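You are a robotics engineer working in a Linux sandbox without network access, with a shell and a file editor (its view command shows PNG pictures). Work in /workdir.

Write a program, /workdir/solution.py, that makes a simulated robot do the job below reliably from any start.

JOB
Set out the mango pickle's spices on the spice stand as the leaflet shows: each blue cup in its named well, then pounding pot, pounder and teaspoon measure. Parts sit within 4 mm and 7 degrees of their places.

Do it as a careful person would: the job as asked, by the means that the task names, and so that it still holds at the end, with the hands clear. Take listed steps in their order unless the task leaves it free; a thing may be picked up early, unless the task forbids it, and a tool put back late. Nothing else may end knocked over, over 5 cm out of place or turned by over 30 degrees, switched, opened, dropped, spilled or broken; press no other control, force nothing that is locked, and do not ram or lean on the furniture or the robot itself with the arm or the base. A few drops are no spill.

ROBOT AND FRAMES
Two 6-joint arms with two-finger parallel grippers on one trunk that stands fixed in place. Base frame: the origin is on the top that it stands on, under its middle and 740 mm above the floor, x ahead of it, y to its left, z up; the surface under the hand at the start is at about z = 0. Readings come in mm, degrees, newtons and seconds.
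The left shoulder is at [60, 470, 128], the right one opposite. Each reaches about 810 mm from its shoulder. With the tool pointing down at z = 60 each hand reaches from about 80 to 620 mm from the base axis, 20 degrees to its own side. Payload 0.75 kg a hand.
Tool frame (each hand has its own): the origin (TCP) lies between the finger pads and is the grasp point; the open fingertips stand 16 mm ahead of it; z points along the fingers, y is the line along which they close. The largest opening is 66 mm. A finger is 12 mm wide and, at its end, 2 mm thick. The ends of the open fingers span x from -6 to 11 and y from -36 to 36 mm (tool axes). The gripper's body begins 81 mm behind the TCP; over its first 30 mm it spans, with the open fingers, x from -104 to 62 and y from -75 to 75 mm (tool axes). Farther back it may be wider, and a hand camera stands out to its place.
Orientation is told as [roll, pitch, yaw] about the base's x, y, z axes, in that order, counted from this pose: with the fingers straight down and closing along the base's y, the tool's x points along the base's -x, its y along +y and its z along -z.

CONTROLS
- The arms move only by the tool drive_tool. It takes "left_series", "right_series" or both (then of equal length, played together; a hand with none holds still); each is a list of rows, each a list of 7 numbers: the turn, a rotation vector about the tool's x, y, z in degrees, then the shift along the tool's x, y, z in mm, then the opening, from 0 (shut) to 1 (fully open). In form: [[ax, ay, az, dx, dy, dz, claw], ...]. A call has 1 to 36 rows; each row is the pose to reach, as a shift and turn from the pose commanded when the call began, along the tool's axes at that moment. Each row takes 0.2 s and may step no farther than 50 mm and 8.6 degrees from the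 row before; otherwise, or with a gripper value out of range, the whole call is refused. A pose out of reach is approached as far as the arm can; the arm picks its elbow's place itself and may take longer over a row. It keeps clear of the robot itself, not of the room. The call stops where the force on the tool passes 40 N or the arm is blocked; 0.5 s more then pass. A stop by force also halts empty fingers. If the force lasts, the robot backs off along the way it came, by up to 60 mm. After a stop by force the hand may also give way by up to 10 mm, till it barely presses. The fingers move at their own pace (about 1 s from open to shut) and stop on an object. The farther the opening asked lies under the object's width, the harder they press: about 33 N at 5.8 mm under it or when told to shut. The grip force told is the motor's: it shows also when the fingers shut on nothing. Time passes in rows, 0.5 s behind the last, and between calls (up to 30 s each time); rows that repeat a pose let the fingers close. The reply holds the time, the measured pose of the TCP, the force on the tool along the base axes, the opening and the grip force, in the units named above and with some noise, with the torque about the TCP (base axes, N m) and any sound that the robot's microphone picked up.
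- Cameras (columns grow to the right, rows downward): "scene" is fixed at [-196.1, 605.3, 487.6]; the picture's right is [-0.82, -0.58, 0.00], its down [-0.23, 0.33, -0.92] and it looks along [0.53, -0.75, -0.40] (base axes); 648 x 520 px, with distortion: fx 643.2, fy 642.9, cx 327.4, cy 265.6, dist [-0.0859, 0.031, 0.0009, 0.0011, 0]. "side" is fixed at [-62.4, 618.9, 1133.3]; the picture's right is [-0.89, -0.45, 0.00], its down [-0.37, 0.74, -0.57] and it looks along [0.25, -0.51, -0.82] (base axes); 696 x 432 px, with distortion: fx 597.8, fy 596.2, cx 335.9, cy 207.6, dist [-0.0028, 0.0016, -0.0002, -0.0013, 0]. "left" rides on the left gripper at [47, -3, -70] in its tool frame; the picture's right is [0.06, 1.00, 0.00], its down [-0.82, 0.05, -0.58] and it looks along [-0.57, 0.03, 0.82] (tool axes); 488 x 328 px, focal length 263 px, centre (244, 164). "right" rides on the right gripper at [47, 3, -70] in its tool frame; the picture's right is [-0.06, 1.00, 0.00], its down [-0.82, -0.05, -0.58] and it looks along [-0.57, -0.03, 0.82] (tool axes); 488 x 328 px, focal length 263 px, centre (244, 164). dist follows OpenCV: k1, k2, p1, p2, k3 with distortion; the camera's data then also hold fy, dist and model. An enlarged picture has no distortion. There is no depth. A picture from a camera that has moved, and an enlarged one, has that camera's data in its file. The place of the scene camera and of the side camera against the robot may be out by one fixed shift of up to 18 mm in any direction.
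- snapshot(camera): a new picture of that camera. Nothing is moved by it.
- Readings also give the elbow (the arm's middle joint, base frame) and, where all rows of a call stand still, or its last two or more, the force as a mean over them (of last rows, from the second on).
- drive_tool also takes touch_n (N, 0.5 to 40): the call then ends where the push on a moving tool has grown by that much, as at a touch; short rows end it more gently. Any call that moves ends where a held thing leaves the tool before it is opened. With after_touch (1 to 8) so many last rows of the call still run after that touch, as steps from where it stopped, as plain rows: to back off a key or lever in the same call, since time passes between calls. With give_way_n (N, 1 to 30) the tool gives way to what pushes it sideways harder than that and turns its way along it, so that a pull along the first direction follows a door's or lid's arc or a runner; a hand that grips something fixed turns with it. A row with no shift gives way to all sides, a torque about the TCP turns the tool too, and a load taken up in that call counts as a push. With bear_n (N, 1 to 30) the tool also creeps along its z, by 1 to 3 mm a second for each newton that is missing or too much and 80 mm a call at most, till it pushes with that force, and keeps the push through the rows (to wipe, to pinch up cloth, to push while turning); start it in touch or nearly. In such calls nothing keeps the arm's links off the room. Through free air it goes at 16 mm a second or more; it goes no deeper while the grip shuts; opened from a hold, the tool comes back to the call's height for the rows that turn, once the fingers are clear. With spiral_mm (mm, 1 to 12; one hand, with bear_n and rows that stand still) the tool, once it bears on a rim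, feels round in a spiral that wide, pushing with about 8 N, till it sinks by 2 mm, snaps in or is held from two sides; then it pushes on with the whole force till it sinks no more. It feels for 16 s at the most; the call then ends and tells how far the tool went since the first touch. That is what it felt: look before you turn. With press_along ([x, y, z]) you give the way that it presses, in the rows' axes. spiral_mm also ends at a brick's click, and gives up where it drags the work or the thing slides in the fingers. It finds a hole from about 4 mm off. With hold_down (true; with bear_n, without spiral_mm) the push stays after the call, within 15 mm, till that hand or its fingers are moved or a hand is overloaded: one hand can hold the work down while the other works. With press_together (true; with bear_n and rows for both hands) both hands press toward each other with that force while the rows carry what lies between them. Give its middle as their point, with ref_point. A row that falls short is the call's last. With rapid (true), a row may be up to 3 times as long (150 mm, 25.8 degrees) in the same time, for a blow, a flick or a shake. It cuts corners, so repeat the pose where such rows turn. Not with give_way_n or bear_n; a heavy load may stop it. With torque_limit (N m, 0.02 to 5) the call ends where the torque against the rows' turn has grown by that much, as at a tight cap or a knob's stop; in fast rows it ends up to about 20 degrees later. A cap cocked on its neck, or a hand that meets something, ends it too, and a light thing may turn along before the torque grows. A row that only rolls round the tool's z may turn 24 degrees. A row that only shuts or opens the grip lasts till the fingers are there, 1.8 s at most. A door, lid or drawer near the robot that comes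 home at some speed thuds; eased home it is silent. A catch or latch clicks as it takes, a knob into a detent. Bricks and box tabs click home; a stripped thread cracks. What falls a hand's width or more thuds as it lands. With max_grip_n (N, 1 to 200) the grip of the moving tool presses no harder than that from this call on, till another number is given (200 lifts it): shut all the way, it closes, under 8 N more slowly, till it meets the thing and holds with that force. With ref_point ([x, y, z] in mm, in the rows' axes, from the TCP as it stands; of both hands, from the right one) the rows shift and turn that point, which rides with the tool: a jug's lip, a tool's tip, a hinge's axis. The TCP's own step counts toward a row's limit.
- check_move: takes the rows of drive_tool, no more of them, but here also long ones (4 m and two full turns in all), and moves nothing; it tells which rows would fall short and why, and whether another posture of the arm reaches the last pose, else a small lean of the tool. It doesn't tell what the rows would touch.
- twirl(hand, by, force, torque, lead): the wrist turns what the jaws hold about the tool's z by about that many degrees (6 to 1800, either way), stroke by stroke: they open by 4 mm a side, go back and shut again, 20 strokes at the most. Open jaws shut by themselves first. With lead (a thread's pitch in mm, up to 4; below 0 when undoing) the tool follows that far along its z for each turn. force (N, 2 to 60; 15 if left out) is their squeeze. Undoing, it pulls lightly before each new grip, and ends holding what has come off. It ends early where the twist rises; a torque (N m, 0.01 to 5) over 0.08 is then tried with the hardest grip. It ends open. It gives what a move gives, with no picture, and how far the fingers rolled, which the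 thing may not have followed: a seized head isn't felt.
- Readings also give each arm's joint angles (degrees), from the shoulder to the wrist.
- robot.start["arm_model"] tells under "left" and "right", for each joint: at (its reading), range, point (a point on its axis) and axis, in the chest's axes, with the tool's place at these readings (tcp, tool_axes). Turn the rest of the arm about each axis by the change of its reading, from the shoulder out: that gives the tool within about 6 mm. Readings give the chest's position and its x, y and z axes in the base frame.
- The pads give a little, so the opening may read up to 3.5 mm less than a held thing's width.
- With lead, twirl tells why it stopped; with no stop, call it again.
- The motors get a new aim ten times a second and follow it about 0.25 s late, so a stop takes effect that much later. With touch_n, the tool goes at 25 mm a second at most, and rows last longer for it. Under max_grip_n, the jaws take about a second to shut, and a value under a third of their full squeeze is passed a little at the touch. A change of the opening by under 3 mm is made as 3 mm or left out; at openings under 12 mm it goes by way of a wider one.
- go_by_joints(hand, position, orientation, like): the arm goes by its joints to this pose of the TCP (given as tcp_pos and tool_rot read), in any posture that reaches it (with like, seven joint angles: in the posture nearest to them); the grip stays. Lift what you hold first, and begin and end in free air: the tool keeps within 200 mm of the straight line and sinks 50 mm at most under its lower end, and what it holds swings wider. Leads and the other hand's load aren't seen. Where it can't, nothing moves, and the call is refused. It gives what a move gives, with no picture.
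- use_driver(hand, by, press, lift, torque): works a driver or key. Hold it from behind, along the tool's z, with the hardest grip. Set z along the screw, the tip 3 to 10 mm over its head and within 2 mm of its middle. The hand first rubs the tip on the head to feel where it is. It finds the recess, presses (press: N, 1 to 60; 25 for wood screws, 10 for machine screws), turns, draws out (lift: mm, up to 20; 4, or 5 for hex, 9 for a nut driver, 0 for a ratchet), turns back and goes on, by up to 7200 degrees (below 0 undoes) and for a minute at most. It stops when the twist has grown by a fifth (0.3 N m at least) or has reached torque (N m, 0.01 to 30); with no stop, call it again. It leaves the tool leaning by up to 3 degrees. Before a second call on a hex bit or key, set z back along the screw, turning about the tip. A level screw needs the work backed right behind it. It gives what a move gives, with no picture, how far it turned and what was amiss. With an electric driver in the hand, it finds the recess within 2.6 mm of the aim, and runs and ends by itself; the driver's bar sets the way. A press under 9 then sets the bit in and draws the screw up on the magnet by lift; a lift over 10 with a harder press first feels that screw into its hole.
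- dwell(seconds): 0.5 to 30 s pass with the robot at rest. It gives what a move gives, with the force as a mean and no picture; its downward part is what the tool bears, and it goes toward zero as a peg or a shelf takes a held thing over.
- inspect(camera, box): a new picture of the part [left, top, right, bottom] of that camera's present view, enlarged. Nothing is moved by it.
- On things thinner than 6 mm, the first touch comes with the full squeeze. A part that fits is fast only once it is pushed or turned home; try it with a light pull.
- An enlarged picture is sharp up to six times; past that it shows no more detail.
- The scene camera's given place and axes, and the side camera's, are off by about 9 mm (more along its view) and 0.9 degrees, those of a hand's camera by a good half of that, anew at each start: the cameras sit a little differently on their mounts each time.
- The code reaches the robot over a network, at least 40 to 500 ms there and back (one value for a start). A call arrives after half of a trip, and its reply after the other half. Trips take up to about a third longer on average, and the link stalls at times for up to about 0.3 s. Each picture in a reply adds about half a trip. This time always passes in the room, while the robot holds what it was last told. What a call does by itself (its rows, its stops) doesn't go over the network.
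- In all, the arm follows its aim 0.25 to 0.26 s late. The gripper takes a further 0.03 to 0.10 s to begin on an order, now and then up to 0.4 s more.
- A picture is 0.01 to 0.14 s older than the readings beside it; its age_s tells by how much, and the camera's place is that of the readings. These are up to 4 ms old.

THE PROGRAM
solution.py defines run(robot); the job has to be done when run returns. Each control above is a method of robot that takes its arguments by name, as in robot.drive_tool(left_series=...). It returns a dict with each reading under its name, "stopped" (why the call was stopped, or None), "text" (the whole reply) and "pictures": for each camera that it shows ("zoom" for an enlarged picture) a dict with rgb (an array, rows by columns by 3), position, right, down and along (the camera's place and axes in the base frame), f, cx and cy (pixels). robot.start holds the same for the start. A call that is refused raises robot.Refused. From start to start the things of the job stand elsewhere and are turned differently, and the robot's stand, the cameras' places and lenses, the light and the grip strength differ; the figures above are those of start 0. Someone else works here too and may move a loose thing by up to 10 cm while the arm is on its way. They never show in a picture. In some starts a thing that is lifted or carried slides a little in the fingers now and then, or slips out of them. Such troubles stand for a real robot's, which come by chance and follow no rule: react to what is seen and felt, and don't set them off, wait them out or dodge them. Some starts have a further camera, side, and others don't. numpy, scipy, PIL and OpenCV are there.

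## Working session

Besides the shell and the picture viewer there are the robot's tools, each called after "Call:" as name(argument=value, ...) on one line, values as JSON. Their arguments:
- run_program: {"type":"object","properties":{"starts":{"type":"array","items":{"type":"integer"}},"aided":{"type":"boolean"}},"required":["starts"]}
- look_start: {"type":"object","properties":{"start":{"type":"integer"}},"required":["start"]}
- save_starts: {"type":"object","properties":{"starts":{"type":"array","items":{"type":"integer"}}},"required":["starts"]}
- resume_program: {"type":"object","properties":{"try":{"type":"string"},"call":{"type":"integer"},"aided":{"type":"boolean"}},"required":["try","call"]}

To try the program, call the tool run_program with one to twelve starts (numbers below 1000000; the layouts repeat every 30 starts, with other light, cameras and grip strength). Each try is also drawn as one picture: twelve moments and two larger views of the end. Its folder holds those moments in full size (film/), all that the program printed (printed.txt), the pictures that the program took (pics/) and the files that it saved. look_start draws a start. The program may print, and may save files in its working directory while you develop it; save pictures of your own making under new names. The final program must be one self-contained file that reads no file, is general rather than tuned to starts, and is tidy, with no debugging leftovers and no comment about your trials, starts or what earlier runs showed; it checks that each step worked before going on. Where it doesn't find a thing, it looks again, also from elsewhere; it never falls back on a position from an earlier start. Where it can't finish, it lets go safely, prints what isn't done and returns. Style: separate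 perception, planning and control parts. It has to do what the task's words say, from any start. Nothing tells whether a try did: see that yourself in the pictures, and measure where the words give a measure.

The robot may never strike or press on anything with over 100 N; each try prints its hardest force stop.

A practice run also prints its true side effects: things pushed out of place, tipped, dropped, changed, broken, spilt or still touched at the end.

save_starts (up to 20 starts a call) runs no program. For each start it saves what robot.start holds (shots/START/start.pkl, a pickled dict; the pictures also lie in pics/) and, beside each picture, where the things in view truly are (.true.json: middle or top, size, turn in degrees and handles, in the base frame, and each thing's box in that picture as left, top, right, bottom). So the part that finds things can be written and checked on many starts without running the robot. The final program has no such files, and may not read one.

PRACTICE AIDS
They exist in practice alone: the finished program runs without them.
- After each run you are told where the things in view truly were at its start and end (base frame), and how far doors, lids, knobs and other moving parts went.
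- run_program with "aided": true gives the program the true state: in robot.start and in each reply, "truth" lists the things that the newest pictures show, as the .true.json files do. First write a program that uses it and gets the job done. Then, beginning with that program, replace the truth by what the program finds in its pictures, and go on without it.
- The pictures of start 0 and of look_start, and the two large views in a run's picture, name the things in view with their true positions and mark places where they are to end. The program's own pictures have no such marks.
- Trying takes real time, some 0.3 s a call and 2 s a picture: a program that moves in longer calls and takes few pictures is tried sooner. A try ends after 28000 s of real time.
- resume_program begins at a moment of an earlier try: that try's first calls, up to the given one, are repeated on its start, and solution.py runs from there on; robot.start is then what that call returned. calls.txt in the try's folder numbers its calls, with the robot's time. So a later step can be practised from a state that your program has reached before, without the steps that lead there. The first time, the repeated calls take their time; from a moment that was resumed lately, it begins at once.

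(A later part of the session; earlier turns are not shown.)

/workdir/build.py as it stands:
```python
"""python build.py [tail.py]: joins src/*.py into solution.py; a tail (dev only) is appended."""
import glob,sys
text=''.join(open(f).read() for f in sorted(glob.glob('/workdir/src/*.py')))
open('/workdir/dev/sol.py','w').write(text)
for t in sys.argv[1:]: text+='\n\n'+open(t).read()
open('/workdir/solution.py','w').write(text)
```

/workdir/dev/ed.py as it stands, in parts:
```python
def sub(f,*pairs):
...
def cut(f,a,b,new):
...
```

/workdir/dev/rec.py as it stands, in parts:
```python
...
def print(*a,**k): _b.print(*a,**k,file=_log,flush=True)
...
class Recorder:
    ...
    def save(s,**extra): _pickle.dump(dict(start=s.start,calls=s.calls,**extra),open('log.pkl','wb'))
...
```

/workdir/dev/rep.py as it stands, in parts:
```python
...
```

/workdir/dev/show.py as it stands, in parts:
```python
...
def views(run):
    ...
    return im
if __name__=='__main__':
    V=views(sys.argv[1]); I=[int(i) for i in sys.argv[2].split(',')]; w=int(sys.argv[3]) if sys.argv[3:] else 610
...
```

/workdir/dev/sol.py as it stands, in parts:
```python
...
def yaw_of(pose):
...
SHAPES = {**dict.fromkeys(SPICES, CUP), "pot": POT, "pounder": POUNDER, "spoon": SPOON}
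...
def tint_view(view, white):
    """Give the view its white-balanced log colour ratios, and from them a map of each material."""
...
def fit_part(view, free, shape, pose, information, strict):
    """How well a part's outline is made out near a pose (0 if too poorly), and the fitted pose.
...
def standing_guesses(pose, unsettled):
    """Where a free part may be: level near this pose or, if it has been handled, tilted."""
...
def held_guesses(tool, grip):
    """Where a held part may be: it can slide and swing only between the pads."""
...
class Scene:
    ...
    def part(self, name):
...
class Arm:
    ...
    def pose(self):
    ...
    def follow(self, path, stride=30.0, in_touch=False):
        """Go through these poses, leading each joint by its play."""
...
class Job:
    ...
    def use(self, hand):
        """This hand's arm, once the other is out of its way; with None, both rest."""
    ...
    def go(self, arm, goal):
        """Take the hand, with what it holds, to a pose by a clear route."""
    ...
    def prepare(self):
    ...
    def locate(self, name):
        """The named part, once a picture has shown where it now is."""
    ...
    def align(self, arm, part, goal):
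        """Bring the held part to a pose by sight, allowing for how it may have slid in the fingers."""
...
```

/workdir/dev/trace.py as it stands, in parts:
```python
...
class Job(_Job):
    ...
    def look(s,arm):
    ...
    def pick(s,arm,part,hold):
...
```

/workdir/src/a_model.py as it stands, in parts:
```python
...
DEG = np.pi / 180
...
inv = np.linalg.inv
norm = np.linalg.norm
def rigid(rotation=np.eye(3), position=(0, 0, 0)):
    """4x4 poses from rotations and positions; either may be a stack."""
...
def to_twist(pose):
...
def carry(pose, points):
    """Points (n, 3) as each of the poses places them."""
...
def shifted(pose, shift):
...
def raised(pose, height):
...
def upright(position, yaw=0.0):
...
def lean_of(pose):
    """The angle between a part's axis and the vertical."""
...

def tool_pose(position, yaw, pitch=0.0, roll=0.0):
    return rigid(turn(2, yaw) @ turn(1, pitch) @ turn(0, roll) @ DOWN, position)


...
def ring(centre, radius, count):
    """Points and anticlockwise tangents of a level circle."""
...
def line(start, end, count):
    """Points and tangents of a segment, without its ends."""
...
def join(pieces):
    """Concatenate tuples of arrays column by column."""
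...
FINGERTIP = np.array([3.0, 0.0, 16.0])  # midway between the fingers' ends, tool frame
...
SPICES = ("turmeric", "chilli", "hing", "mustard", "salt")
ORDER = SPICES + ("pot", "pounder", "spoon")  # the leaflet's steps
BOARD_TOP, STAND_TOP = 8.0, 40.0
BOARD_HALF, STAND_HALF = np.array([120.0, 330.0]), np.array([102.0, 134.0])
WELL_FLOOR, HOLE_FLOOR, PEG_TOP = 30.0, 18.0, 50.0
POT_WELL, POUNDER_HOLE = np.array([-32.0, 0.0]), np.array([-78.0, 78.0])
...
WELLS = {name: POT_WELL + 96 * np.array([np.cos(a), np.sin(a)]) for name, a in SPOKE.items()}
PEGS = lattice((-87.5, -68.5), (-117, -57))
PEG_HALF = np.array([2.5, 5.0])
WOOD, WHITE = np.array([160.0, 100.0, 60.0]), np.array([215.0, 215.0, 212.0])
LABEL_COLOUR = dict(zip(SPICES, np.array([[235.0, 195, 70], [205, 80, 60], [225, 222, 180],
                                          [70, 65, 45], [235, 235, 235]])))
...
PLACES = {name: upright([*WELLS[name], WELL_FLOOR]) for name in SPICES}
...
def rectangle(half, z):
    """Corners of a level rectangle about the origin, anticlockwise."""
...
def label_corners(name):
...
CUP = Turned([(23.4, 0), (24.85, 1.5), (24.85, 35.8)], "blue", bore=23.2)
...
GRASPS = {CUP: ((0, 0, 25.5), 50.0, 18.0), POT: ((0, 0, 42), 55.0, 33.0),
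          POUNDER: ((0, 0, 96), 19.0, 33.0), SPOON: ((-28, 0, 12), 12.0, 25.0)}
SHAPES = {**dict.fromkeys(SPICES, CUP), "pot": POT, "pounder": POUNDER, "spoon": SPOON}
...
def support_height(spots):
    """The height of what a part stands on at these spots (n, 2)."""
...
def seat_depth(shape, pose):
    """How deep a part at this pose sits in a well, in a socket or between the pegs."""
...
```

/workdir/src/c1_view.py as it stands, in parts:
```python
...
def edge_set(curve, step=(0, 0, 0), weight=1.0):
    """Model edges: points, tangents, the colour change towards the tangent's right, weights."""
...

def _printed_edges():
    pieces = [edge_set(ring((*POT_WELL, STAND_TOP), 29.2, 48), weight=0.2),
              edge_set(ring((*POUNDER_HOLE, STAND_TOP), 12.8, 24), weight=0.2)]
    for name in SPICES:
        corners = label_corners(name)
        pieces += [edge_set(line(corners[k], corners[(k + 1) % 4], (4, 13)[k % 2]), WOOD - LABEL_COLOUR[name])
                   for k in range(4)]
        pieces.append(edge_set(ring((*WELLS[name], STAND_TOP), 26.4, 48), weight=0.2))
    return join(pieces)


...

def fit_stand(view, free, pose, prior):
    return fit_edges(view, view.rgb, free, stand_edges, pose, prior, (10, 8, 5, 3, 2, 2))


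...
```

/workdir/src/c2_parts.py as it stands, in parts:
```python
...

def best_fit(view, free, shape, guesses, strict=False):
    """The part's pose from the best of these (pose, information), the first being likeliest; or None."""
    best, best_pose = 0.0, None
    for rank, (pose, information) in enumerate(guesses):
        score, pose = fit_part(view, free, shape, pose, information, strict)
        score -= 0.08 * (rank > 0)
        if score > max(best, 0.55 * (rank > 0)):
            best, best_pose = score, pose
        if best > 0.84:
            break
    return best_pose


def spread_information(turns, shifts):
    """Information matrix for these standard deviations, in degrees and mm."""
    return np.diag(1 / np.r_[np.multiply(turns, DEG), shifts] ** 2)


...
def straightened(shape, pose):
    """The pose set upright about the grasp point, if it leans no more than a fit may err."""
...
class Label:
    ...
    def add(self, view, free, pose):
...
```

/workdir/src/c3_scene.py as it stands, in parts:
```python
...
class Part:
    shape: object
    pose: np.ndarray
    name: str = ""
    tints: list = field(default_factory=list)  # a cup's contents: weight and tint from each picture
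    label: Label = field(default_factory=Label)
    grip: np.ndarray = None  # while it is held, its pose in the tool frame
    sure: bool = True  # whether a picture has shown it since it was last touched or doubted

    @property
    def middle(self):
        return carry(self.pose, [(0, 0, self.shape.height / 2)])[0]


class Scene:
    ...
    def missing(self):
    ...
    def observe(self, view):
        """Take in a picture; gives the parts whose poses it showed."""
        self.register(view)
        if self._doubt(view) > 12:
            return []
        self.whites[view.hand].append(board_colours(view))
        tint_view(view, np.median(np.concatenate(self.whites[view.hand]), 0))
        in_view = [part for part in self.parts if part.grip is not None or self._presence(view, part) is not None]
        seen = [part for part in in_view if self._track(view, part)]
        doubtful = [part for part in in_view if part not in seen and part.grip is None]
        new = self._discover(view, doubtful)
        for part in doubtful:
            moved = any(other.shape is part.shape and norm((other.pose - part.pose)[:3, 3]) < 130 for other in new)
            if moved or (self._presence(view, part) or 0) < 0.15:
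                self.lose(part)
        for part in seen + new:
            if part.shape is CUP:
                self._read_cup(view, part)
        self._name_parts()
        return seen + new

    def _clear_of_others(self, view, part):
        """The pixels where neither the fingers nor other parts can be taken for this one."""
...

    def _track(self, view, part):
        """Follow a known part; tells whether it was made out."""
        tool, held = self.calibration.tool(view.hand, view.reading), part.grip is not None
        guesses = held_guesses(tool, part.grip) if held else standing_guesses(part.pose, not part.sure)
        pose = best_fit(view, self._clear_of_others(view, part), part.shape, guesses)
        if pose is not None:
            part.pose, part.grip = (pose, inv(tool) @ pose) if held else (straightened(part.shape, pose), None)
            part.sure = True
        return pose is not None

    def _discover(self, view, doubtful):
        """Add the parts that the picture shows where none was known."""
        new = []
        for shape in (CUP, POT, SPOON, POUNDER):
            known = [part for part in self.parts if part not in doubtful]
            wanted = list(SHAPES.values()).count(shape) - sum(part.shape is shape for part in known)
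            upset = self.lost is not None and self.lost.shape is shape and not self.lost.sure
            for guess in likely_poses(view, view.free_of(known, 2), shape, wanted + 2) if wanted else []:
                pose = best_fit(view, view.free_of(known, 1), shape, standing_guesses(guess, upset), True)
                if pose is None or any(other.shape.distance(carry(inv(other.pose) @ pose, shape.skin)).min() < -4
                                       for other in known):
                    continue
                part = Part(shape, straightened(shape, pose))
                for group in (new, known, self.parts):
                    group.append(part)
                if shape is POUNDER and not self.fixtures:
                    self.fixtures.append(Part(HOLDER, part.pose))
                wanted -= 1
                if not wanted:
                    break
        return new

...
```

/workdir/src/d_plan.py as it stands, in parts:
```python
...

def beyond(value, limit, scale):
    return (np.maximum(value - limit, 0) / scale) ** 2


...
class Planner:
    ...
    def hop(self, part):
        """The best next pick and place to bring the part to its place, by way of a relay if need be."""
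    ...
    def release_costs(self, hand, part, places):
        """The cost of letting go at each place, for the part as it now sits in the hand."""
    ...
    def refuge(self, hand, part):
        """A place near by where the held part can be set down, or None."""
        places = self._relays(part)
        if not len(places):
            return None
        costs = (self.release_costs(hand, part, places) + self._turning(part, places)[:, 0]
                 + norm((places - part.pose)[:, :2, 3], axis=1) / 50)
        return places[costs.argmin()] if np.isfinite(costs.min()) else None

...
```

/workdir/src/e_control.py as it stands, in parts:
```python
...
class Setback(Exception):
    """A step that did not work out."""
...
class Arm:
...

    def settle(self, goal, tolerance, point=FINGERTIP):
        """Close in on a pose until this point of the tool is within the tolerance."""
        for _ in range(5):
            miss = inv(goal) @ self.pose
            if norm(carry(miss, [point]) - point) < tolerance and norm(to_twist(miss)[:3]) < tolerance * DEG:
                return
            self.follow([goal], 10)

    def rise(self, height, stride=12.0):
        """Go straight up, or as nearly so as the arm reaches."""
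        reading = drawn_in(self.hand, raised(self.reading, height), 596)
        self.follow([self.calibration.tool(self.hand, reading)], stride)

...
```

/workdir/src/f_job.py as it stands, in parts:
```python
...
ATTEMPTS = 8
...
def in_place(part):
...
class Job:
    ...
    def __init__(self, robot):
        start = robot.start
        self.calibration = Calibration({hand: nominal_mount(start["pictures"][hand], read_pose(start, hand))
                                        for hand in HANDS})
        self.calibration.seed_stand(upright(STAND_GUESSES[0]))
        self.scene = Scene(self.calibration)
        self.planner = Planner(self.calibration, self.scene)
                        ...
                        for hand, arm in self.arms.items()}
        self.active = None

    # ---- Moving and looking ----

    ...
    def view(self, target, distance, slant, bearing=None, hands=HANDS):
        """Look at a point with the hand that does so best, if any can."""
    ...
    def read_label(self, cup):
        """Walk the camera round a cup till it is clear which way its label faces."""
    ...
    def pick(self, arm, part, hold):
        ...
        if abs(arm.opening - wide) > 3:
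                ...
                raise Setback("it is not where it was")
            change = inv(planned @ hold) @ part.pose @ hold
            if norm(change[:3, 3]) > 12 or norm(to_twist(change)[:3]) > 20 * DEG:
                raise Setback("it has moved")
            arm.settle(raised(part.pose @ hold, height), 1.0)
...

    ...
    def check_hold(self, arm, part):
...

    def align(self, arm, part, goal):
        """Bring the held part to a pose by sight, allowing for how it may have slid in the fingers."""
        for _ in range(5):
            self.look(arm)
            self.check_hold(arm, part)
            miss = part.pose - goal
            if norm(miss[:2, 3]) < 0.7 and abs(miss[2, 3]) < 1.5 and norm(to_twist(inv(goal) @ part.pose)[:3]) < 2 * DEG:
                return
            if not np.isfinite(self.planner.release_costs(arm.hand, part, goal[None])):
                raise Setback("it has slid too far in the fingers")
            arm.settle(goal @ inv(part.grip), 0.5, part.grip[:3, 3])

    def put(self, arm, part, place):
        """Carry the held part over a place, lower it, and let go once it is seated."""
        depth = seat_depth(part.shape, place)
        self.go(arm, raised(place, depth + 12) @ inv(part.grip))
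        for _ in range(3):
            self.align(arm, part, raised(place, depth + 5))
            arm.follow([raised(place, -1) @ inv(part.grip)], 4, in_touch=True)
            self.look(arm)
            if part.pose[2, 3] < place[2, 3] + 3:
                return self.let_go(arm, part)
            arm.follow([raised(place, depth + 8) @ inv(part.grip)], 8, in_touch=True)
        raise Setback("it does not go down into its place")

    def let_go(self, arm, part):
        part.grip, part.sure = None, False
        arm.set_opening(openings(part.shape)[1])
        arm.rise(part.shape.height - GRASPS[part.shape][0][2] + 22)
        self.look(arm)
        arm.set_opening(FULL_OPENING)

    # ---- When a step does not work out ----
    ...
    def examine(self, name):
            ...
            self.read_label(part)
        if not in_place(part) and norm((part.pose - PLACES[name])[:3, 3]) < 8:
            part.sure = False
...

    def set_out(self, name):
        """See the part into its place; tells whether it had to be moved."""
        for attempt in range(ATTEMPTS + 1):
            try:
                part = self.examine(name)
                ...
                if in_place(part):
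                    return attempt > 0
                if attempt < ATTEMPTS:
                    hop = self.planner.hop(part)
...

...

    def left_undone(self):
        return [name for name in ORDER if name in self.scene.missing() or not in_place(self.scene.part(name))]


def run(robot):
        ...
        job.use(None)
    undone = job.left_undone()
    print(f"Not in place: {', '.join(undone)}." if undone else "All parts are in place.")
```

```bash
cd /workdir && python - <<'E'
import sys; sys.path.insert(0,'dev')
from ed import *
cut('src/c1_view.py','def _printed_edges():','def fit_stand(','''def polygon_edges(corners, counts, step, weight=1.0):
    return [edge_set(line(start, end, count), step, weight)
            for start, end, count in zip(corners, np.roll(corners, -1, 0), itertools.cycle(counts))]


def _printed_edges():
    pieces = [edge_set(ring((*POT_WELL, STAND_TOP), 29.2, 48), weight=0.2),
              edge_set(ring((*POUNDER_HOLE, STAND_TOP), 12.8, 24), weight=0.2)]
    for name in SPICES:
        pieces += polygon_edges(label_corners(name), (4, 13), WOOD - LABEL_COLOUR[name])
        pieces.append(edge_set(ring((*WELLS[name], STAND_TOP), 26.4, 48), weight=0.2))
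    return join(pieces)


PRINTED_EDGES = _printed_edges()


def stand_edges(eye):
    """The labels, the wells, the stand's outline against the work board, and the pegs' tops if near."""
    pieces, corners = [PRINTED_EDGES], rectangle(STAND_HALF, STAND_TOP)
    for start, end in zip(corners, np.roll(corners, -1, 0)):
        facing = np.cross(end - start, [0, 0, 1]) @ (eye - start) / (norm(end - start) * eye[2])
        if not 0 < facing < 0.25:  # at a glancing angle the stand's side mirrors the board
            drop = [0, 0, BOARD_TOP - STAND_TOP] if facing > 0 else 0
            pieces.append(edge_set(line(start + drop, end + drop, 40), WHITE - WOOD, 0.5))
    for peg in PEGS[norm(np.c_[PEGS, np.full(4, PEG_TOP)] - eye, axis=1) < 125]:
        pieces += polygon_edges(rectangle(PEG_HALF - 0.3, PEG_TOP - 0.4) + [*peg, 0], (3, 7), (0.2, -1, 0.5))
    return join(pieces)


''')
sub('src/a_model.py','SPOON: ((-28, 0, 12), 12.0, 25.0)','SPOON: ((-28, 0, 12), 12.0, 33.0)')
sub('src/d_plan.py','''def beyond(''','''def way_in(place, depth, sway):
    """Poses that bear lightly on a seat's brim, swaying across it so that the part finds the opening."""
    heights = depth + np.array([1.5, 0.5, -1, -2.5, -3.5, -4, -4.5])
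    return place @ rigid(position=np.c_[0 * heights, sway * np.array([0, 0.5, -1, 1, -1, 1, 0]), heights])


def beyond(''')
E
cat > dev/sway.py <<'E'
def run(robot):
    robot=Recorder(robot); job=Job(robot); job.now='spoon'
    try:
        job.prepare(); part=job.locate('spoon'); hop=job.planner.hop(part); arm=job.use(hop.hand); job.pick(arm,part,hop.hold)
        place=PLACES['spoon']; depth=10
        job.go(arm,raised(place,22)@inv(part.grip))
        for sway,off,yaw in ((0,0,0),(2,0,0),(2,1.5,0),(2,-1.5,0),(2,2.2,0),(2,-2.2,0),(2,1,1),(2,-1,-1),(3,2.2,0),(3,-2.2,0),(2,0,2)):
            p=place@upright((0,off,0),yaw*DEG); print('#',sway,off,yaw)
            job.align(arm,part,raised(p,depth+5))
            arm.follow(way_in(p,depth,sway)@inv(part.grip),1.5,in_touch=True); f=arm.reply['right_wrist_force']
            job.look(arm); print('  RESULT',sway,off,yaw,part.pose[:3,3],'lean %.1f'%(lean_of(part.pose)/DEG),f,job.truth['spoon']['centre'],job.truth['spoon']['tilt'])
            arm.follow([raised(place,depth+8)@inv(part.grip)],8,in_touch=True)
    finally: robot.save(views=job.views,c=job.c)
E
python build.py dev/rec.py dev/trace.py dev/sway.py
```

```text
(no output)
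```

Call:
run_program(starts=[0,3], aided=true)

```text
start 0: the program ran to its end; ended at 265 s after 167 calls; force stops 0; side effects: spice measure is still touched; picture: runs/017_start0/film.png
truly, at the start (base frame, mm): turmeric cup middle [303.0, -247.0, 26.0], turned 90.0 degrees; chilli cup middle [335.0, -359.0, 26.0], turned -101.0 degrees; hing cup middle [272.0, 235.0, 26.0], turned -101.0 degrees; mustard cup middle [378.0, 138.0, 26.0], turned -19.0 degrees; salt cup middle [275.0, 119.0, 26.0], turned -153.0 degrees; brass pounding pot middle [237.0, -355.0, 33.0], turned -33.0 degrees; brass pounder middle [370.0, 218.0, 61.0], turned -90.0 degrees; teaspoon measure middle [426.0, -311.0, 16.0], turned -90.0 degrees; spice stand middle [330.0, -67.0, 29.0], turned -90.0 degrees; spice work board middle [330.0, -67.0, 14.0], turned -90.0 degrees; spice stand leaflet middle [579.0, -35.0, 133.0], turned -93.0 degrees
truly, at the end (base frame, mm): turmeric cup middle [303.0, -247.0, 26.0], turned 90.0 degrees; chilli cup middle [335.0, -359.0, 26.0], turned -101.0 degrees; hing cup middle [272.0, 235.0, 26.0], turned -101.0 degrees; mustard cup middle [378.0, 138.0, 26.0], turned -19.0 degrees; salt cup middle [275.0, 119.0, 26.0], turned -153.0 degrees; brass pounding pot middle [237.0, -355.0, 33.0], turned -33.0 degrees; brass pounder middle [370.0, 218.0, 61.0], turned -90.0 degrees; teaspoon measure middle [253.0, -131.0, 63.0], turned -90.0 degrees; spice stand middle [330.0, -67.0, 29.0], turned -90.0 degrees; spice work board middle [330.0, -67.0, 14.0], turned -90.0 degrees; spice stand leaflet middle [579.0, -35.0, 133.0], turned -93.0 degrees

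start 3: the program ran to its end; ended at 258 s after 147 calls; force stops 0; side effects: spice measure is still touched; picture: runs/017_start3/film.png
truly, at the start (base frame, mm): turmeric cup middle [77.0, -272.0, 26.0], turned 176.0 degrees; chilli cup middle [185.0, -309.0, 26.0], turned -101.0 degrees; hing cup middle [253.0, 182.0, 26.0], turned -21.0 degrees; mustard cup middle [294.0, 285.0, 26.0], turned 133.0 degrees; salt cup middle [145.0, 275.0, 26.0], turned -110.0 degrees; brass pounding pot middle [200.0, -222.0, 33.0], turned -90.0 degrees; brass pounder middle [220.0, 268.0, 61.0], turned -90.0 degrees; teaspoon measure middle [276.0, -262.0, 16.0], turned -90.0 degrees; spice stand leaflet middle [459.0, -77.0, 133.0], turned -88.0 degrees
truly, at the end (base frame, mm): turmeric cup middle [77.0, -272.0, 26.0], turned 176.0 degrees; chilli cup middle [185.0, -309.0, 26.0], turned -101.0 degrees; hing cup middle [253.0, 182.0, 26.0], turned -21.0 degrees; mustard cup middle [294.0, 285.0, 26.0], turned 133.0 degrees; salt cup middle [145.0, 275.0, 26.0], turned -110.0 degrees; brass pounding pot middle [200.0, -222.0, 33.0], turned -90.0 degrees; brass pounder middle [220.0, 268.0, 61.0], turned -90.0 degrees; teaspoon measure middle [102.0, -83.0, 65.0], turned -90.0 degrees; spice stand middle [180.0, -17.0, 29.0], turned -90.0 degrees; spice work board middle [180.0, -17.0, 14.0], turned -90.0 degrees; spice stand leaflet middle [459.0, -77.0, 133.0], turned -88.0 degrees
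```

```bash
cd /workdir && grep -h "RESULT\|STOP" runs/017_start0/log.txt runs/017_start3/log.txt; grep " align \| run " runs/017_start0/log.txt | head -24 | cut -c1-170
```

```text
  RESULT 0 0 0 [-76.9 -66.1 50.9] lean 0.7 [-2.3, -2.5, 16.7] [253.0, -132.0, 58.0] 1
  RESULT 2 0 0 [-76.8 -65.3 51.0] lean 0.8 [-3.9, -5.5, 10.7] [254.0, -131.0, 58.0] 1
  RESULT 2 1.5 0 [-78.6 -63.3 47.9] lean 0.8 [-1.6, -0.9, -0.1] [252.0, -131.0, 55.0] 1
  RESULT 2 -1.5 0 [-74.6 -65.5 51.1] lean 1.1 [-3.9, -5.5, 10.1] [256.0, -131.0, 58.0] 1
  RESULT 2 2.2 0 [-78.4 -64.0 45.8] lean 0.7 [-0.6, -1.7, -0.2] [252.0, -132.0, 53.0] 1
  RESULT 2 -2.2 0 [-74.3 -65.3 51.3] lean 1.4 [-3.7, -5.7, 12.8] [256.0, -132.0, 58.0] 1
  RESULT 2 1 1 [-78.6 -65.5 46.1] lean 0.6 [-1.7, -1.7, 0.1] [252.0, -132.0, 53.0] 2
  RESULT 2 -1 -1 [-76.6 -62.1 51.0] lean 1.9 [-1.5, -3.8, 4.2] [254.0, -131.0, 58.0] 4
  RESULT 3 2.2 0 [-79.9 -65.6 51.4] lean 1.2 [-4.1, -5.6, 10.3] [251.0, -132.0, 58.0] 0
  RESULT 3 -2.2 0 [-74.4 -64.6 51.4] lean 1.3 [-4.5, -5.2, 10.9] [256.0, -131.0, 58.0] 1
  RESULT 2 0 2 [-77.0 -67.1 52.4] lean 1.3 [-2.9, -3.8, 9.1] [254.0, -131.0, 58.0] 1
  RESULT 0 0 0 [-78.0 -66.3 45.8] lean 0.3 [0.1, -0.6, 0.7] [102.0, -84.0, 53.0] 1
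  RESULT 2 0 0 [-78.1 -66.7 45.3] lean 0.4 [0.5, 0.6, 1.7] [102.0, -84.0, 53.0] 1
  RESULT 2 1.5 0 [-80.1 -66.1 50.1] lean 0.8 [-0.6, -3.3, 13.5] [100.0, -83.0, 58.0] 1
  RESULT 2 -1.5 0 [-76.5 -66.0 50.2] lean 0.6 [-1.9, -1.6, 10.8] [104.0, -83.0, 58.0] 0
  RESULT 2 2.2 0 [-81.1 -65.8 50.4] lean 0.9 [-1.2, -3.2, 15.0] [99.0, -83.0, 58.0] 1
  RESULT 2 -2.2 0 [-75.6 -65.5 50.3] lean 0.7 [-0.8, -2.7, 10.4] [104.0, -83.0, 58.0] 0
  RESULT 2 1 1 [-78.6 -66.6 45.7] lean 0.3 [0.7, 0.3, 0.5] [102.0, -84.0, 53.0] 1
  RESULT 2 -1 -1 [-76.9 -66.1 50.0] lean 3.4 [-0.5, -2.2, 6.6] [103.0, -84.0, 58.0] 4
  RESULT 3 2.2 0 [-80.0 -65.3 50.1] lean 0.7 [-1.2, -6.0, 7.1] [100.0, -82.0, 58.0] 0
  RESULT 3 -2.2 0 [-75.5 -64.1 50.3] lean 0.7 [-1.2, -5.5, 6.7] [105.0, -81.0, 58.0] 1
  RESULT 2 0 2 [-77.7 -64.2 49.8] lean 1.5 [-0.9, -0.6, 9.9] [102.0, -81.0, 57.0] 1
 13 c46 r align      reg 37/0.71 n8 w11.3 S [-78.0 -65.7 63.8] yaw 90.0 lean 0.3 pad [-0.6 0.1 0.3] | err [-0.9 -0.7 -0.2] z 63.0 yaw 90 tilt 0
 14 c52 r align      reg 35/0.77 n8 w11.3 S [-78.2 -66.0 55.1] yaw 90.0 lean 0.7 pad [-0.6 0.1 -0.3] | err [-0.1 -0.9 1.1] z 54.0 yaw 90 tilt 0
 15 c54 r run        reg 37/0.80 n8 w11.3 S [-76.9 -66.1 50.9] yaw 89.6 lean 0.7 pad [-0.6 0.1 -0.4] | err [-0.0 -1.0 0.9] z 50.0 yaw 90 tilt 1
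 16 c56 r align      reg 36/0.81 n8 w11.3 S [-78.1 -66.3 57.7] yaw 90.1 lean 0.4 pad [-0.6 0.1 -0.3] | err [-0.2 -0.3 0.7] z 56.0 yaw 90 tilt 1
 17 c58 r align      reg 40/0.87 n8 w11.3 S [-78.6 -64.9 54.7] yaw 89.9 lean 1.2 pad [-2.3 0.1 -1.2] | err [-0.6 1.3 0.7] z 53.0 yaw 90 tilt 1
 18 c61 r align      reg 39/0.86 n8 w11.3 S [-77.6 -67.7 54.8] yaw 89.8 lean 1.0 pad [-0.6 0.1 -0.5] | err [-0.7 -0.8 0.8] z 52.0 yaw 90 tilt 2
 19 c65 r align      reg 37/0.84 n8 w11.3 S [-78.0 -66.5 55.4] yaw 90.4 lean 0.3 pad [-0.6 0.1 -0.4] | err [-0.0 -0.5 0.4] z 54.0 yaw 90 tilt 1
 20 c67 r run        reg 38/0.87 n8 w11.3 S [-76.8 -65.3 51.0] yaw 89.7 lean 0.8 pad [-0.6 0.1 -0.5] | err [-0.8 -1.2 1.0] z 50.0 yaw 90 tilt 1
 21 c69 r align      reg 43/0.84 n8 w11.3 S [-77.3 -65.3 59.0] yaw 89.7 lean 0.3 pad [-0.6 0.1 -0.7] | err [-0.3 -1.3 1.0] z 57.0 yaw 90 tilt 1
 22 c72 r align      reg 41/0.85 n8 w11.3 S [-79.7 -66.5 54.9] yaw 90.1 lean 0.2 pad [-0.6 0.1 -0.6] | err [-0.7 -0.5 0.9] z 53.0 yaw 90 tilt 1
 23 c74 r run        reg 41/0.83 n8 w11.3 S [-78.6 -63.3 47.9] yaw 90.2 lean 0.8 pad [-1.9 0.1 -1.0] | err [-0.6 0.8 0.9] z 46.0 yaw 90 tilt 1
 24 c76 r align      reg 38/0.89 n8 w11.3 S [-78.0 -68.2 58.0] yaw 89.9 lean 0.7 pad [-0.6 0.1 -0.7] | err [-1.0 -1.3 1.0] z 56.0 yaw 90 tilt 1
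 25 c79 r align      reg 41/0.77 n8 w11.3 S [-76.8 -66.5 55.0] yaw 90.0 lean 0.2 pad [-0.6 0.1 -0.6] | err [-0.8 -0.5 1.0] z 53.0 yaw 90 tilt 1
 26 c81 r run        reg 47/0.82 n8 w11.3 S [-74.6 -65.5 51.1] yaw 89.9 lean 1.1 pad [-0.6 0.1 -0.8] | err [-0.7 -1.4 1.1] z 50.0 yaw 90 tilt 1
 27 c83 r align      reg 38/0.88 n8 w11.3 S [-78.0 -67.6 58.1] yaw 89.8 lean 0.4 pad [-0.6 0.1 -0.9] | err [-1.0 -0.6 1.1] z 56.0 yaw 90 tilt 1
 28 c89 r align      reg 41/0.88 n8 w11.3 S [-80.7 -66.1 55.3] yaw 89.9 lean 0.1 pad [-0.6 0.1 -1.0] | err [-0.7 -1.1 1.3] z 53.0 yaw 90 tilt 1
 29 c91 r run        reg 43/0.87 n8 w11.3 S [-78.4 -64.0 45.8] yaw 89.7 lean 0.7 pad [-1.7 0.1 -1.0] | err [-0.4 1.1 0.8] z 44.0 yaw 90 tilt 1
 30 c93 r align      reg 38/0.83 n8 w11.3 S [-78.0 -66.6 57.4] yaw 89.8 lean 0.2 pad [-0.7 0.1 -1.1] | err [-1.0 0.3 1.4] z 55.0 yaw 90 tilt 1
 31 c98 r align      reg 49/0.71 n8 w11.3 S [-75.5 -66.4 54.9] yaw 90.0 lean 0.0 pad [-0.7 0.1 -1.1] | err [-0.5 -0.4 0.9] z 52.0 yaw 90 tilt 1
 32 c100 r run        reg 49/0.85 n8 w11.3 S [-74.3 -65.3 51.3] yaw 89.8 lean 1.4 pad [-0.7 0.1 -1.1] | err [-0.4 -0.2 1.3] z 50.0 yaw 90 tilt 1
 33 c102 r align      reg 37/0.87 n8 w11.3 S [-78.0 -67.0 57.6] yaw 89.8 lean 0.2 pad [-0.7 0.1 -1.3] | err [-1.0 0.1 1.6] z 55.0 yaw 90 tilt 1
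 34 c105 r align      reg 37/0.88 n8 w11.3 S [-79.0 -66.2 55.1] yaw 91.1 lean 0.1 pad [-0.7 0.1 -1.2] | err [-1.0 -0.2 1.1] z 52.0 yaw 91 tilt 1
 35 c107 r run        reg 47/0.86 n8 w11.3 S [-78.6 -65.5 46.1] yaw 91.0 lean 0.6 pad [-0.7 0.1 -1.0] | err [-0.6 -0.6 1.1] z 43.0 yaw 91 tilt 2
 36 c109 r align      reg 38/0.78 n8 w11.3 S [-77.8 -66.7 57.7] yaw 90.4 lean 0.1 pad [-0.7 0.1 -1.3] | err [-0.8 -0.7 1.7] z 55.0 yaw 90 tilt 1
```

```bash
cd /workdir && grep -E "^ ?(1[2-8]|4[3-6]) c" runs/015_start17/log.txt | cut -c1-175; sed -n '/== pounder/,/== spoon/p' runs/015_start17/log.txt | head -16| cut -c1-175; grep -E "^ ?(8[7-9]|9[0-2]) c" runs/015_start0/log.txt | cut -c1-175; grep -E "^10[4-8] c" runs/015_start27/log.txt | cut -c1-175; grep -A4 "STOP" runs/015_start8/log.txt | cut -c1-175; cd dev; python - <<'E'
from show import *
V=views('015_start8')
for i,v in enumerate(V[95:],95):
    for n,p,g,s in v.d['after']:
        if n=='salt' and s: print(i,v.tag,(p-PLACES[n])[:3,3],'%.1f %.1f'%(yaw_of(p)/DEG,lean_of(p)/DEG),end=' | ')
E
```

```text
 12 c37 r pick       reg 0/0.00 n8 w66.0 S [-111.2 -201.5 7.2] yaw -150.5 lean 0.0 lab 0.5 | err [-0.2 -1.5 -0.9] z 8.0 yaw -150 tilt 0
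 13 c41 r pick       reg 0/0.00 n8 w66.0 S [-111.2 -201.6 7.4] yaw -151.0 lean 0.0 lab 0.0 | err [-0.2 -1.6 -0.7] z 8.0 yaw -150 tilt 0
 14 c46 r align      reg 45/0.89 n8 w48.8 S [-23.0 94.7 50.9] yaw 0.1 lean 0.7 pad [1.6 -0.1 2.9] | err [-0.1 0.5 -0.2] z 50.0 yaw 1 tilt 0
 15 c52 r align      reg 44/0.86 n8 w48.8 S [-22.3 95.8 45.0] yaw 0.0 lean 0.1 pad [1.6 -0.1 2.9] | err [-0.3 0.8 -0.1] z 44.0 yaw 1 tilt 1
 16 c54 r put        reg 42/0.95 n8 w48.8 S [-21.5 96.6 30.7] yaw 0.2 lean 0.2 pad [1.8 0.0 2.8] | err [-0.4 0.6 0.6] z 30.0 yaw 1 tilt 1
 17 c57 r let_go     reg 40/0.83 n8 w59.8 S [-21.2 96.3 29.7] yaw -1.0 lean 0.0 lab 1.0 | err [-0.2 0.3 -0.4] z 30.0 yaw 1 tilt 0
 18 c60 r pick       reg 0/0.00 n8 w65.8 S [-105.9 -288.6 8.4] yaw 174.0 lean 0.0 lab 0.0 | err [0.1 -0.6 0.3] z 8.0 yaw 176 tilt 0
 43 c164 r align      reg 61/0.94 n8 w48.8 S [63.9 0.0 44.7] yaw -0.1 lean 0.0 pad [0.3 -0.2 2.9] | err [-0.1 0.0 -0.4] z 45.0 yaw -1 tilt 1
 44 c166 r put        reg 60/0.93 n8 w48.8 S [64.8 0.3 29.8] yaw -0.1 lean 0.3 pad [0.0 -0.2 3.3] | err [-0.2 -0.6 -1.3] z 30.0 yaw -1 tilt 1
 45 c169 r let_go     reg 81/0.95 n8 w59.8 S [64.7 0.7 28.3] yaw -0.1 lean 0.0 lab 179.5 | err [-0.3 -0.3 -1.8] z 30.0 yaw -1 tilt 0
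 46 c172 r read_label reg 40/0.47 n8 w65.8 S [65.7 0.9 29.1] yaw -1.0 lean 0.0 lab 2.0 | err [0.7 -0.1 -1.0] z 30.0 yaw -1 tilt 0
== pounder
 pick left pounder tool [60.0 0.0 0.0]
 83 c326 l pick       reg 0/0.00 n8 w42.0 S [40.2 285.1 8.6] yaw 0.0 lean 0.0 | err [0.2 0.1 0.6] z 8.0 yaw 0 tilt 0
 84 c329 l pick       reg 0/0.00 n8 w42.0 S [40.4 285.1 8.7] yaw 0.0 lean 0.0 | err [0.4 0.1 0.7] z 8.0 yaw 0 tilt 0
 held 18.5 23.7
 put [-78.0 78.0 18.0] tool [60.0 0.0 0.0]
 85 c333 l align      reg 73/1.00 n8 w18.5 S [-76.7 79.2 50.3] yaw -0.2 lean 0.7 pad [-1.0 0.1 0.9] | err [-0.1 0.6 -0.7] z 51.0 yaw 0 tilt 1
 86 c339 l align      reg 72/1.00 n8 w18.5 S [-77.5 77.0 45.0] yaw -0.1 lean 0.2 pad [-1.0 0.1 1.0] | err [0.3 0.1 -1.0] z 46.0 yaw 0 tilt 0
 87 c345 l align      reg 74/1.00 n8 w18.5 S [-78.2 78.9 46.4] yaw 0.1 lean 0.3 pad [-0.7 0.0 -0.1] | err [-0.2 0.6 0.4] z 46.0 yaw 0 tilt 0
 88 c351 l align      reg 71/1.00 n8 w18.5 S [-77.9 76.1 45.2] yaw -0.1 lean 0.4 pad [-0.9 0.1 0.7] | err [-0.0 0.4 -0.8] z 46.0 yaw 0 tilt 0
 89 c356 l align      reg 72/1.00 n8 w18.5 S [-77.9 78.0 44.7] yaw 0.2 lean 0.1 pad [-1.0 0.1 0.9] | err [0.1 -0.0 -0.3] z 45.0 yaw 0 tilt 0
 90 c358 l put        reg 68/1.00 n8 w18.5 S [-88.4 62.5 19.0] yaw -0.4 lean 11.3 pad [-1.2 0.3 1.7] | err [-4.6 -6.9 -1.0] z 19.0 yaw 0 tilt 0
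 91 c361 l let_go     reg 79/1.00 n8 w29.5 S [-88.4 62.8 19.2] yaw -0.5 lean 11.5 | err [-4.5 -6.4 0.1] z 18.0 yaw 0 tilt 0
 pick left pounder tool [30.5 0.4 -5.0]
 92 c370 l pick       reg 53/0.82 n8 w43.0 S [-77.9 78.6 18.1] yaw -0.0 lean 0.0 | err [0.1 0.6 0.1] z 18.0 yaw 0 tilt 0
pounder: it is not where it was
 87 c333 l pick       reg 0/0.00 n8 w42.6 S [40.6 286.4 7.8] yaw -0.0 lean 0.0 | err [0.6 1.4 -0.2] z 8.0 yaw 0 tilt 0
 88 c339 l pick       reg 0/0.00 n8 w42.6 S [40.2 286.3 8.2] yaw 0.0 lean 0.0 | err [0.2 1.3 0.2] z 8.0 yaw 0 tilt 0
 89 c345 l align      reg 73/0.95 n8 w18.2 S [-78.8 77.7 52.6] yaw -0.3 lean 1.1 pad [-1.7 0.3 2.6] | err [0.3 1.7 -2.4] z 55.0 yaw -1 tilt 0
 90 c351 l align      reg 68/0.96 n8 w18.2 S [-78.5 78.7 43.0] yaw 0.1 lean 0.8 pad [-0.3 0.2 0.8] | err [-0.6 -0.1 -0.0] z 43.0 yaw 0 tilt 1
 91 c357 l align      reg 68/0.96 n8 w18.2 S [-77.8 77.6 44.7] yaw -0.0 lean 0.3 pad [-0.7 0.2 1.3] | err [0.3 0.9 -1.3] z 45.0 yaw 0 tilt 0
 92 c359 l put        reg 64/1.00 n8 w18.2 S [-77.7 80.1 18.2] yaw -0.1 lean 2.0 pad [-0.0 0.3 0.6] | err [-0.2 1.4 0.2] z 18.0 yaw 0 tilt 0
104 c397 l align      reg 75/0.97 n8 w18.0 S [-77.5 77.7 42.5] yaw 0.0 lean 0.3 pad [-0.9 0.9 2.6] | err [-0.5 1.0 -2.5] z 45.0 yaw 0 tilt 1
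105 c399 l align      reg 73/0.96 n8 w18.0 S [-77.6 77.9 44.5] yaw 0.0 lean 0.2 pad [-1.1 1.1 3.0] | err [-0.6 1.0 -2.5] z 47.0 yaw 0 tilt 1
106 c401 l put        reg 64/1.00 n8 w18.0 S [-78.7 77.1 14.7] yaw 0.1 lean 0.9 pad [-1.7 1.1 3.7] | err [-0.5 1.0 -4.3] z 18.0 yaw 0 tilt 2
107 c404 l let_go     reg 77/0.95 n8 w29.0 S [-78.8 79.3 14.8] yaw 0.1 lean 0.0 | err [-0.8 0.3 -3.2] z 18.0 yaw 0 tilt 0
108 c414 r pick       reg 0/0.00 n8 w35.4 S [92.9 -293.9 7.3] yaw 176.3 lean 0.0 | err [-2.1 0.1 -0.7] z 8.0 yaw 176 tilt 0
   STOP 90 stopped in row 6 (right hand): the held thing left the tool; the commanded pose is now the measured one
chilli: the right arm stopped: stopped in row 6 (right hand): the held thing left the tool; the commanded pose is now the measured one
 29 c94 r locate     reg 0/0.00 n8 w65.5 S [-81.2 -284.9 8.5] yaw 141.0 lean 0.0 lab 78.5 | err [-1.2 -0.9 0.4] z 8.0 yaw 89 tilt 0
 30 c97 r read_label reg 37/0.74 n8 w65.5 S [-80.4 -283.4 6.7] yaw 88.0 lean 0.0 lab 1.0 | err [-0.4 0.6 -1.4] z 8.0 yaw 89 tilt 0
 pick right chilli tool [28.0 20.0 0.0]
--
   STOP 144 stopped in row 7 (left hand): the held thing left the tool; the commanded pose is now the measured one
hing: the left arm stopped: stopped in row 7 (left hand): the held thing left the tool; the commanded pose is now the measured one
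 43 c149 l locate     reg 0/0.00 n8 w66.1 S [112.7 280.9 8.1] yaw 0.5 lean 0.0 lab 3.5 | err [-0.3 0.9 -0.0] z 8.0 yaw 1 tilt 0
 44 c151 l read_label reg 0/0.00 n8 w66.1 S [114.0 281.0 8.2] yaw 1.5 lean 0.0 lab 2.5 | err [1.0 1.0 0.1] z 8.0 yaw 1 tilt 0
 45 c153 l read_label reg 0/0.00 n8 w66.1 S [114.1 280.4 7.8] yaw 2.0 lean 0.0 lab 2.0 | err [1.1 0.4 -0.3] z 8.0 yaw 1 tilt 0
95 read_label [ 0.   -0.96 -1.11] 1.5 0.0 | 96 read_label [ 0.15 -1.06 -1.4 ] 1.5 0.0 | 118 locate [-0.78 -0.56 -1.77] 1.5 0.0 | 120 locate [-0.23 -3.41  0.97] 1.0 0.0 | 
```

```bash
cd /workdir && python build.py && cd dev && python show.py 015_start17 89,90,91 && cat > s5.py <<'E'
from show import *
import sol
def guesses(v,name):
    k=[b[0] for b in v.d['before']].index(name); _,pose,grip=v.d['before'][k]
    return list(held_guesses(v.d['tool'],grip) if grip is not None else standing_guesses(pose,True))
if __name__=='__main__':
  V=views(sys.argv[1]); name=sys.argv[2]
  for i in sys.argv[3].split(','):
    v=V[int(i)]; tint_view(v,v.d['white'])
    for p,I in guesses(v,name):
        s,q=fit_part(v,v.free,SHAPES[name],p,I,False); print(i,'%.2f'%s,q[:3,3],'lean %.1f'%(lean_of(q)/DEG))
E
python s5.py 015_start17 pounder 89,90
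```

```text
89 0.88 [-77.95  78.02  44.75] lean 0.1
89 0.88 [-77.95  78.05  44.62] lean 0.1
89 0.89 [-77.95  78.01  44.83] lean 0.1
89 0.83 [-77.99  77.94  45.4 ] lean 0.1
89 0.00 [-84.7   57.92  45.83] lean 13.1
89 0.00 [-74.18  91.08  45.99] lean 8.4
89 0.00 [-93.82  50.23  47.4 ] lean 20.3
89 0.00 [-58.93 111.95  50.9 ] lean 22.9
90 0.00 [-80.73  77.5   17.54] lean 2.0
90 0.60 [-78.65  77.29  16.92] lean 0.8
90 0.00 [-80.57  76.18  21.61] lean 1.0
90 0.00 [-79.93  77.63  22.21] lean 3.9
90 0.63 [-88.4   62.46  18.99] lean 11.3
90 0.00 [-68.01 100.29  16.63] lean 13.3
90 0.00 [-94.92  50.9   20.47] lean 20.3
90 0.62 [-55.4  112.22  18.27] lean 22.0
```

View /workdir/view/a.jpg

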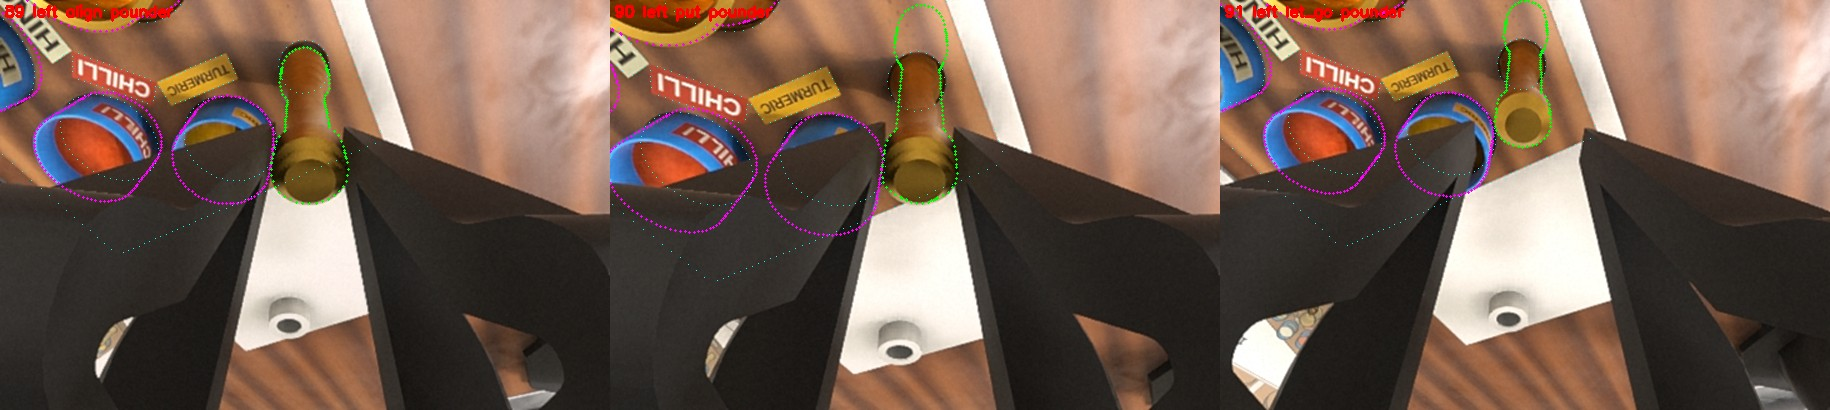

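```bash
cd /workdir && python - <<'E'
import sys; sys.path.insert(0,'dev')
from ed import *
cut('src/d_plan.py','def way_in(','def beyond(','')
cut('src/c2_parts.py','def best_fit(','def spread_information','''def best_fit(view, free, shape, guesses, strict=False):
    """The part's pose from the best of these (pose, information), or None.

    The first guess is the likely one; any other has to fit well, and clearly better.
    """
    best, bar = None, 0.0
    for rank, (pose, information) in enumerate(guesses):
        score, pose = fit_part(view, free, shape, pose, information, strict)
        if score > bar and (rank == 0 or pose[2, 3] > support_height(pose[:2, 3]) - 12):
            best, bar = pose, score + 0.08 * (rank == 0)
        bar = max(bar, 0.7)
        if bar > 0.92:
            break
    return best


''')
sub('src/c3_scene.py','''    sure: bool = True  # whether a picture has shown it since it was last touched or doubted
''','''    sure: bool = True  # whether a picture has shown it since it was last touched or doubted
    seen_from: float = np.inf  # the distance from which its pose was measured
''')
cut('src/c3_scene.py','    def _track(','    def _discover','''    def _track(self, view, part):
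        """Follow a known part; tells whether it was made out."""
        tool, held = self.calibration.tool(view.hand, view.reading), part.grip is not None
        guesses = held_guesses(tool, part.grip) if held else standing_guesses(part.pose, not part.sure)
        pose = best_fit(view, self._clear_of_others(view, part), part.shape, guesses)
        if pose is None:
            return False
        distance = max(norm(view.pose[:3, 3] - part.middle), 110)
        if held:
            part.pose, part.grip = pose, inv(tool) @ pose
        elif not part.sure or distance < 1.4 * part.seen_from or norm((pose - part.pose)[:2, 3]) > 5:
            part.pose, part.sure, part.seen_from = straightened(part.shape, pose), True, distance
        return True

''')
cut('src/e_control.py','    def settle(','    def rise(','''    def settle(self, goal, tolerance, point=FINGERTIP):
        """Close in on a pose until this point of the tool is within the tolerance sideways."""
        for _ in range(6):
            miss = (carry(self.pose, [point]) - carry(goal, [point]))[0]
            if norm(miss[:2]) < tolerance and abs(miss[2]) < 1.2 and angle_between(self.pose, goal) < 0.7 * DEG:
                return
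            self.follow([goal], 10)

''')
sub('src/a_model.py','''def tool_pose(''','''def angle_between(first, second):
    return norm(to_twist(inv(first) @ second)[:3])


def tool_pose(''')
sub('src/d_plan.py','''        costs = (self.release_costs(hand, part, places) +''','''        costs = (self.release_costs(hand, part, raised(places, 4)) +''')
sub('src/f_job.py','''            change = inv(planned @ hold) @ part.pose @ hold
            if norm(change[:3, 3]) > 12 or norm(to_twist(change)[:3]) > 20 * DEG:
''','''            if norm(((part.pose - planned) @ hold)[:3, 3]) > 12 or angle_between(part.pose, planned) > 20 * DEG:
''')
cut('src/f_job.py','    def align(','    def let_go','''    def align(self, arm, part, goal):
        """Bring the held part to a pose by sight, allowing for how it may have slid in the fingers."""
        for _ in range(4):
            self.look(arm)
            self.check_hold(arm, part)
            if not np.isfinite(self.planner.release_costs(arm.hand, part, goal[None])):
                raise Setback("it has slid too far in the fingers")
            close = norm((part.pose - goal)[:3, 3]) < 4 and angle_between(part.pose, goal) < 3 * DEG
            arm.settle(goal @ inv(part.grip), 0.6, part.grip[:3, 3])
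            if close:
                return

    def lower(self, arm, part, goal):
        """Lower the held part to a pose; tells whether it got there or came to bear on something."""
        arm.follow([goal @ inv(part.grip)], 4, in_touch=True)
        self.look(arm)
        self.check_hold(arm, part)
        return part.pose[2, 3] < goal[2, 3] + 3.2 and lean_of(part.pose) < 4 * DEG

    def put(self, arm, part, place):
        """Carry the held part over a place, try it gently in the opening, and let go once it is seated."""
        depth, aim = seat_depth(part.shape, place), place
        self.go(arm, raised(place, depth + 12) @ inv(part.grip))
        for _ in range(7):
            self.align(arm, part, raised(aim, depth + 4))
            if (not depth or self.lower(arm, part, raised(aim, depth - 4.5))) and self.lower(arm, part, raised(place, -0.5)):
                return self.let_go(arm, part)
            aim = shifted(aim, np.clip(0.6 * (place - part.pose)[:3, 3] * [1, 1, 0], -1, 1))
            arm.follow([raised(aim, depth + 7) @ inv(part.grip)], 6, in_touch=True)
        raise Setback("it does not go down into its place")

''')
sub('src/f_job.py','''        self.active = None

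''','''        self.active = None  # the hand at work
        self.done = set()  # the parts that have been seen in their places

''','''norm((part.pose - PLACES[name])[:3, 3]) < 8:''','''norm((part.pose - PLACES[name])[:3, 3]) < 20:''',
'''        if part.shape is CUP:
            self.read_label(part)
        if not in_place(part) and norm((part.pose - PLACES[name])[:3, 3]) < 20:
            part.sure = False
            part = self.locate(name)
        return part''','''        if not in_place(part) and norm((part.pose - PLACES[name])[:3, 3]) < 20:
            part.sure = False
            part = self.locate(name)
        if part.shape is CUP:
            self.read_label(part)
        return part''',
'''        for attempt in range(ATTEMPTS + 1):
''','''        self.done.discard(name)
        for attempt in range(ATTEMPTS + 1):
''','''                    return attempt > 0
''','''                    self.done.add(name)
                    return attempt > 0
''','''
    def left_undone(self):
        return [name for name in ORDER if name in self.scene.missing() or not in_place(self.scene.part(name))]
''','','undone = job.left_undone()','undone = [name for name in ORDER if name not in job.done]')
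E
python build.py dev/rec.py dev/trace.py
```

```text
(no output)
```

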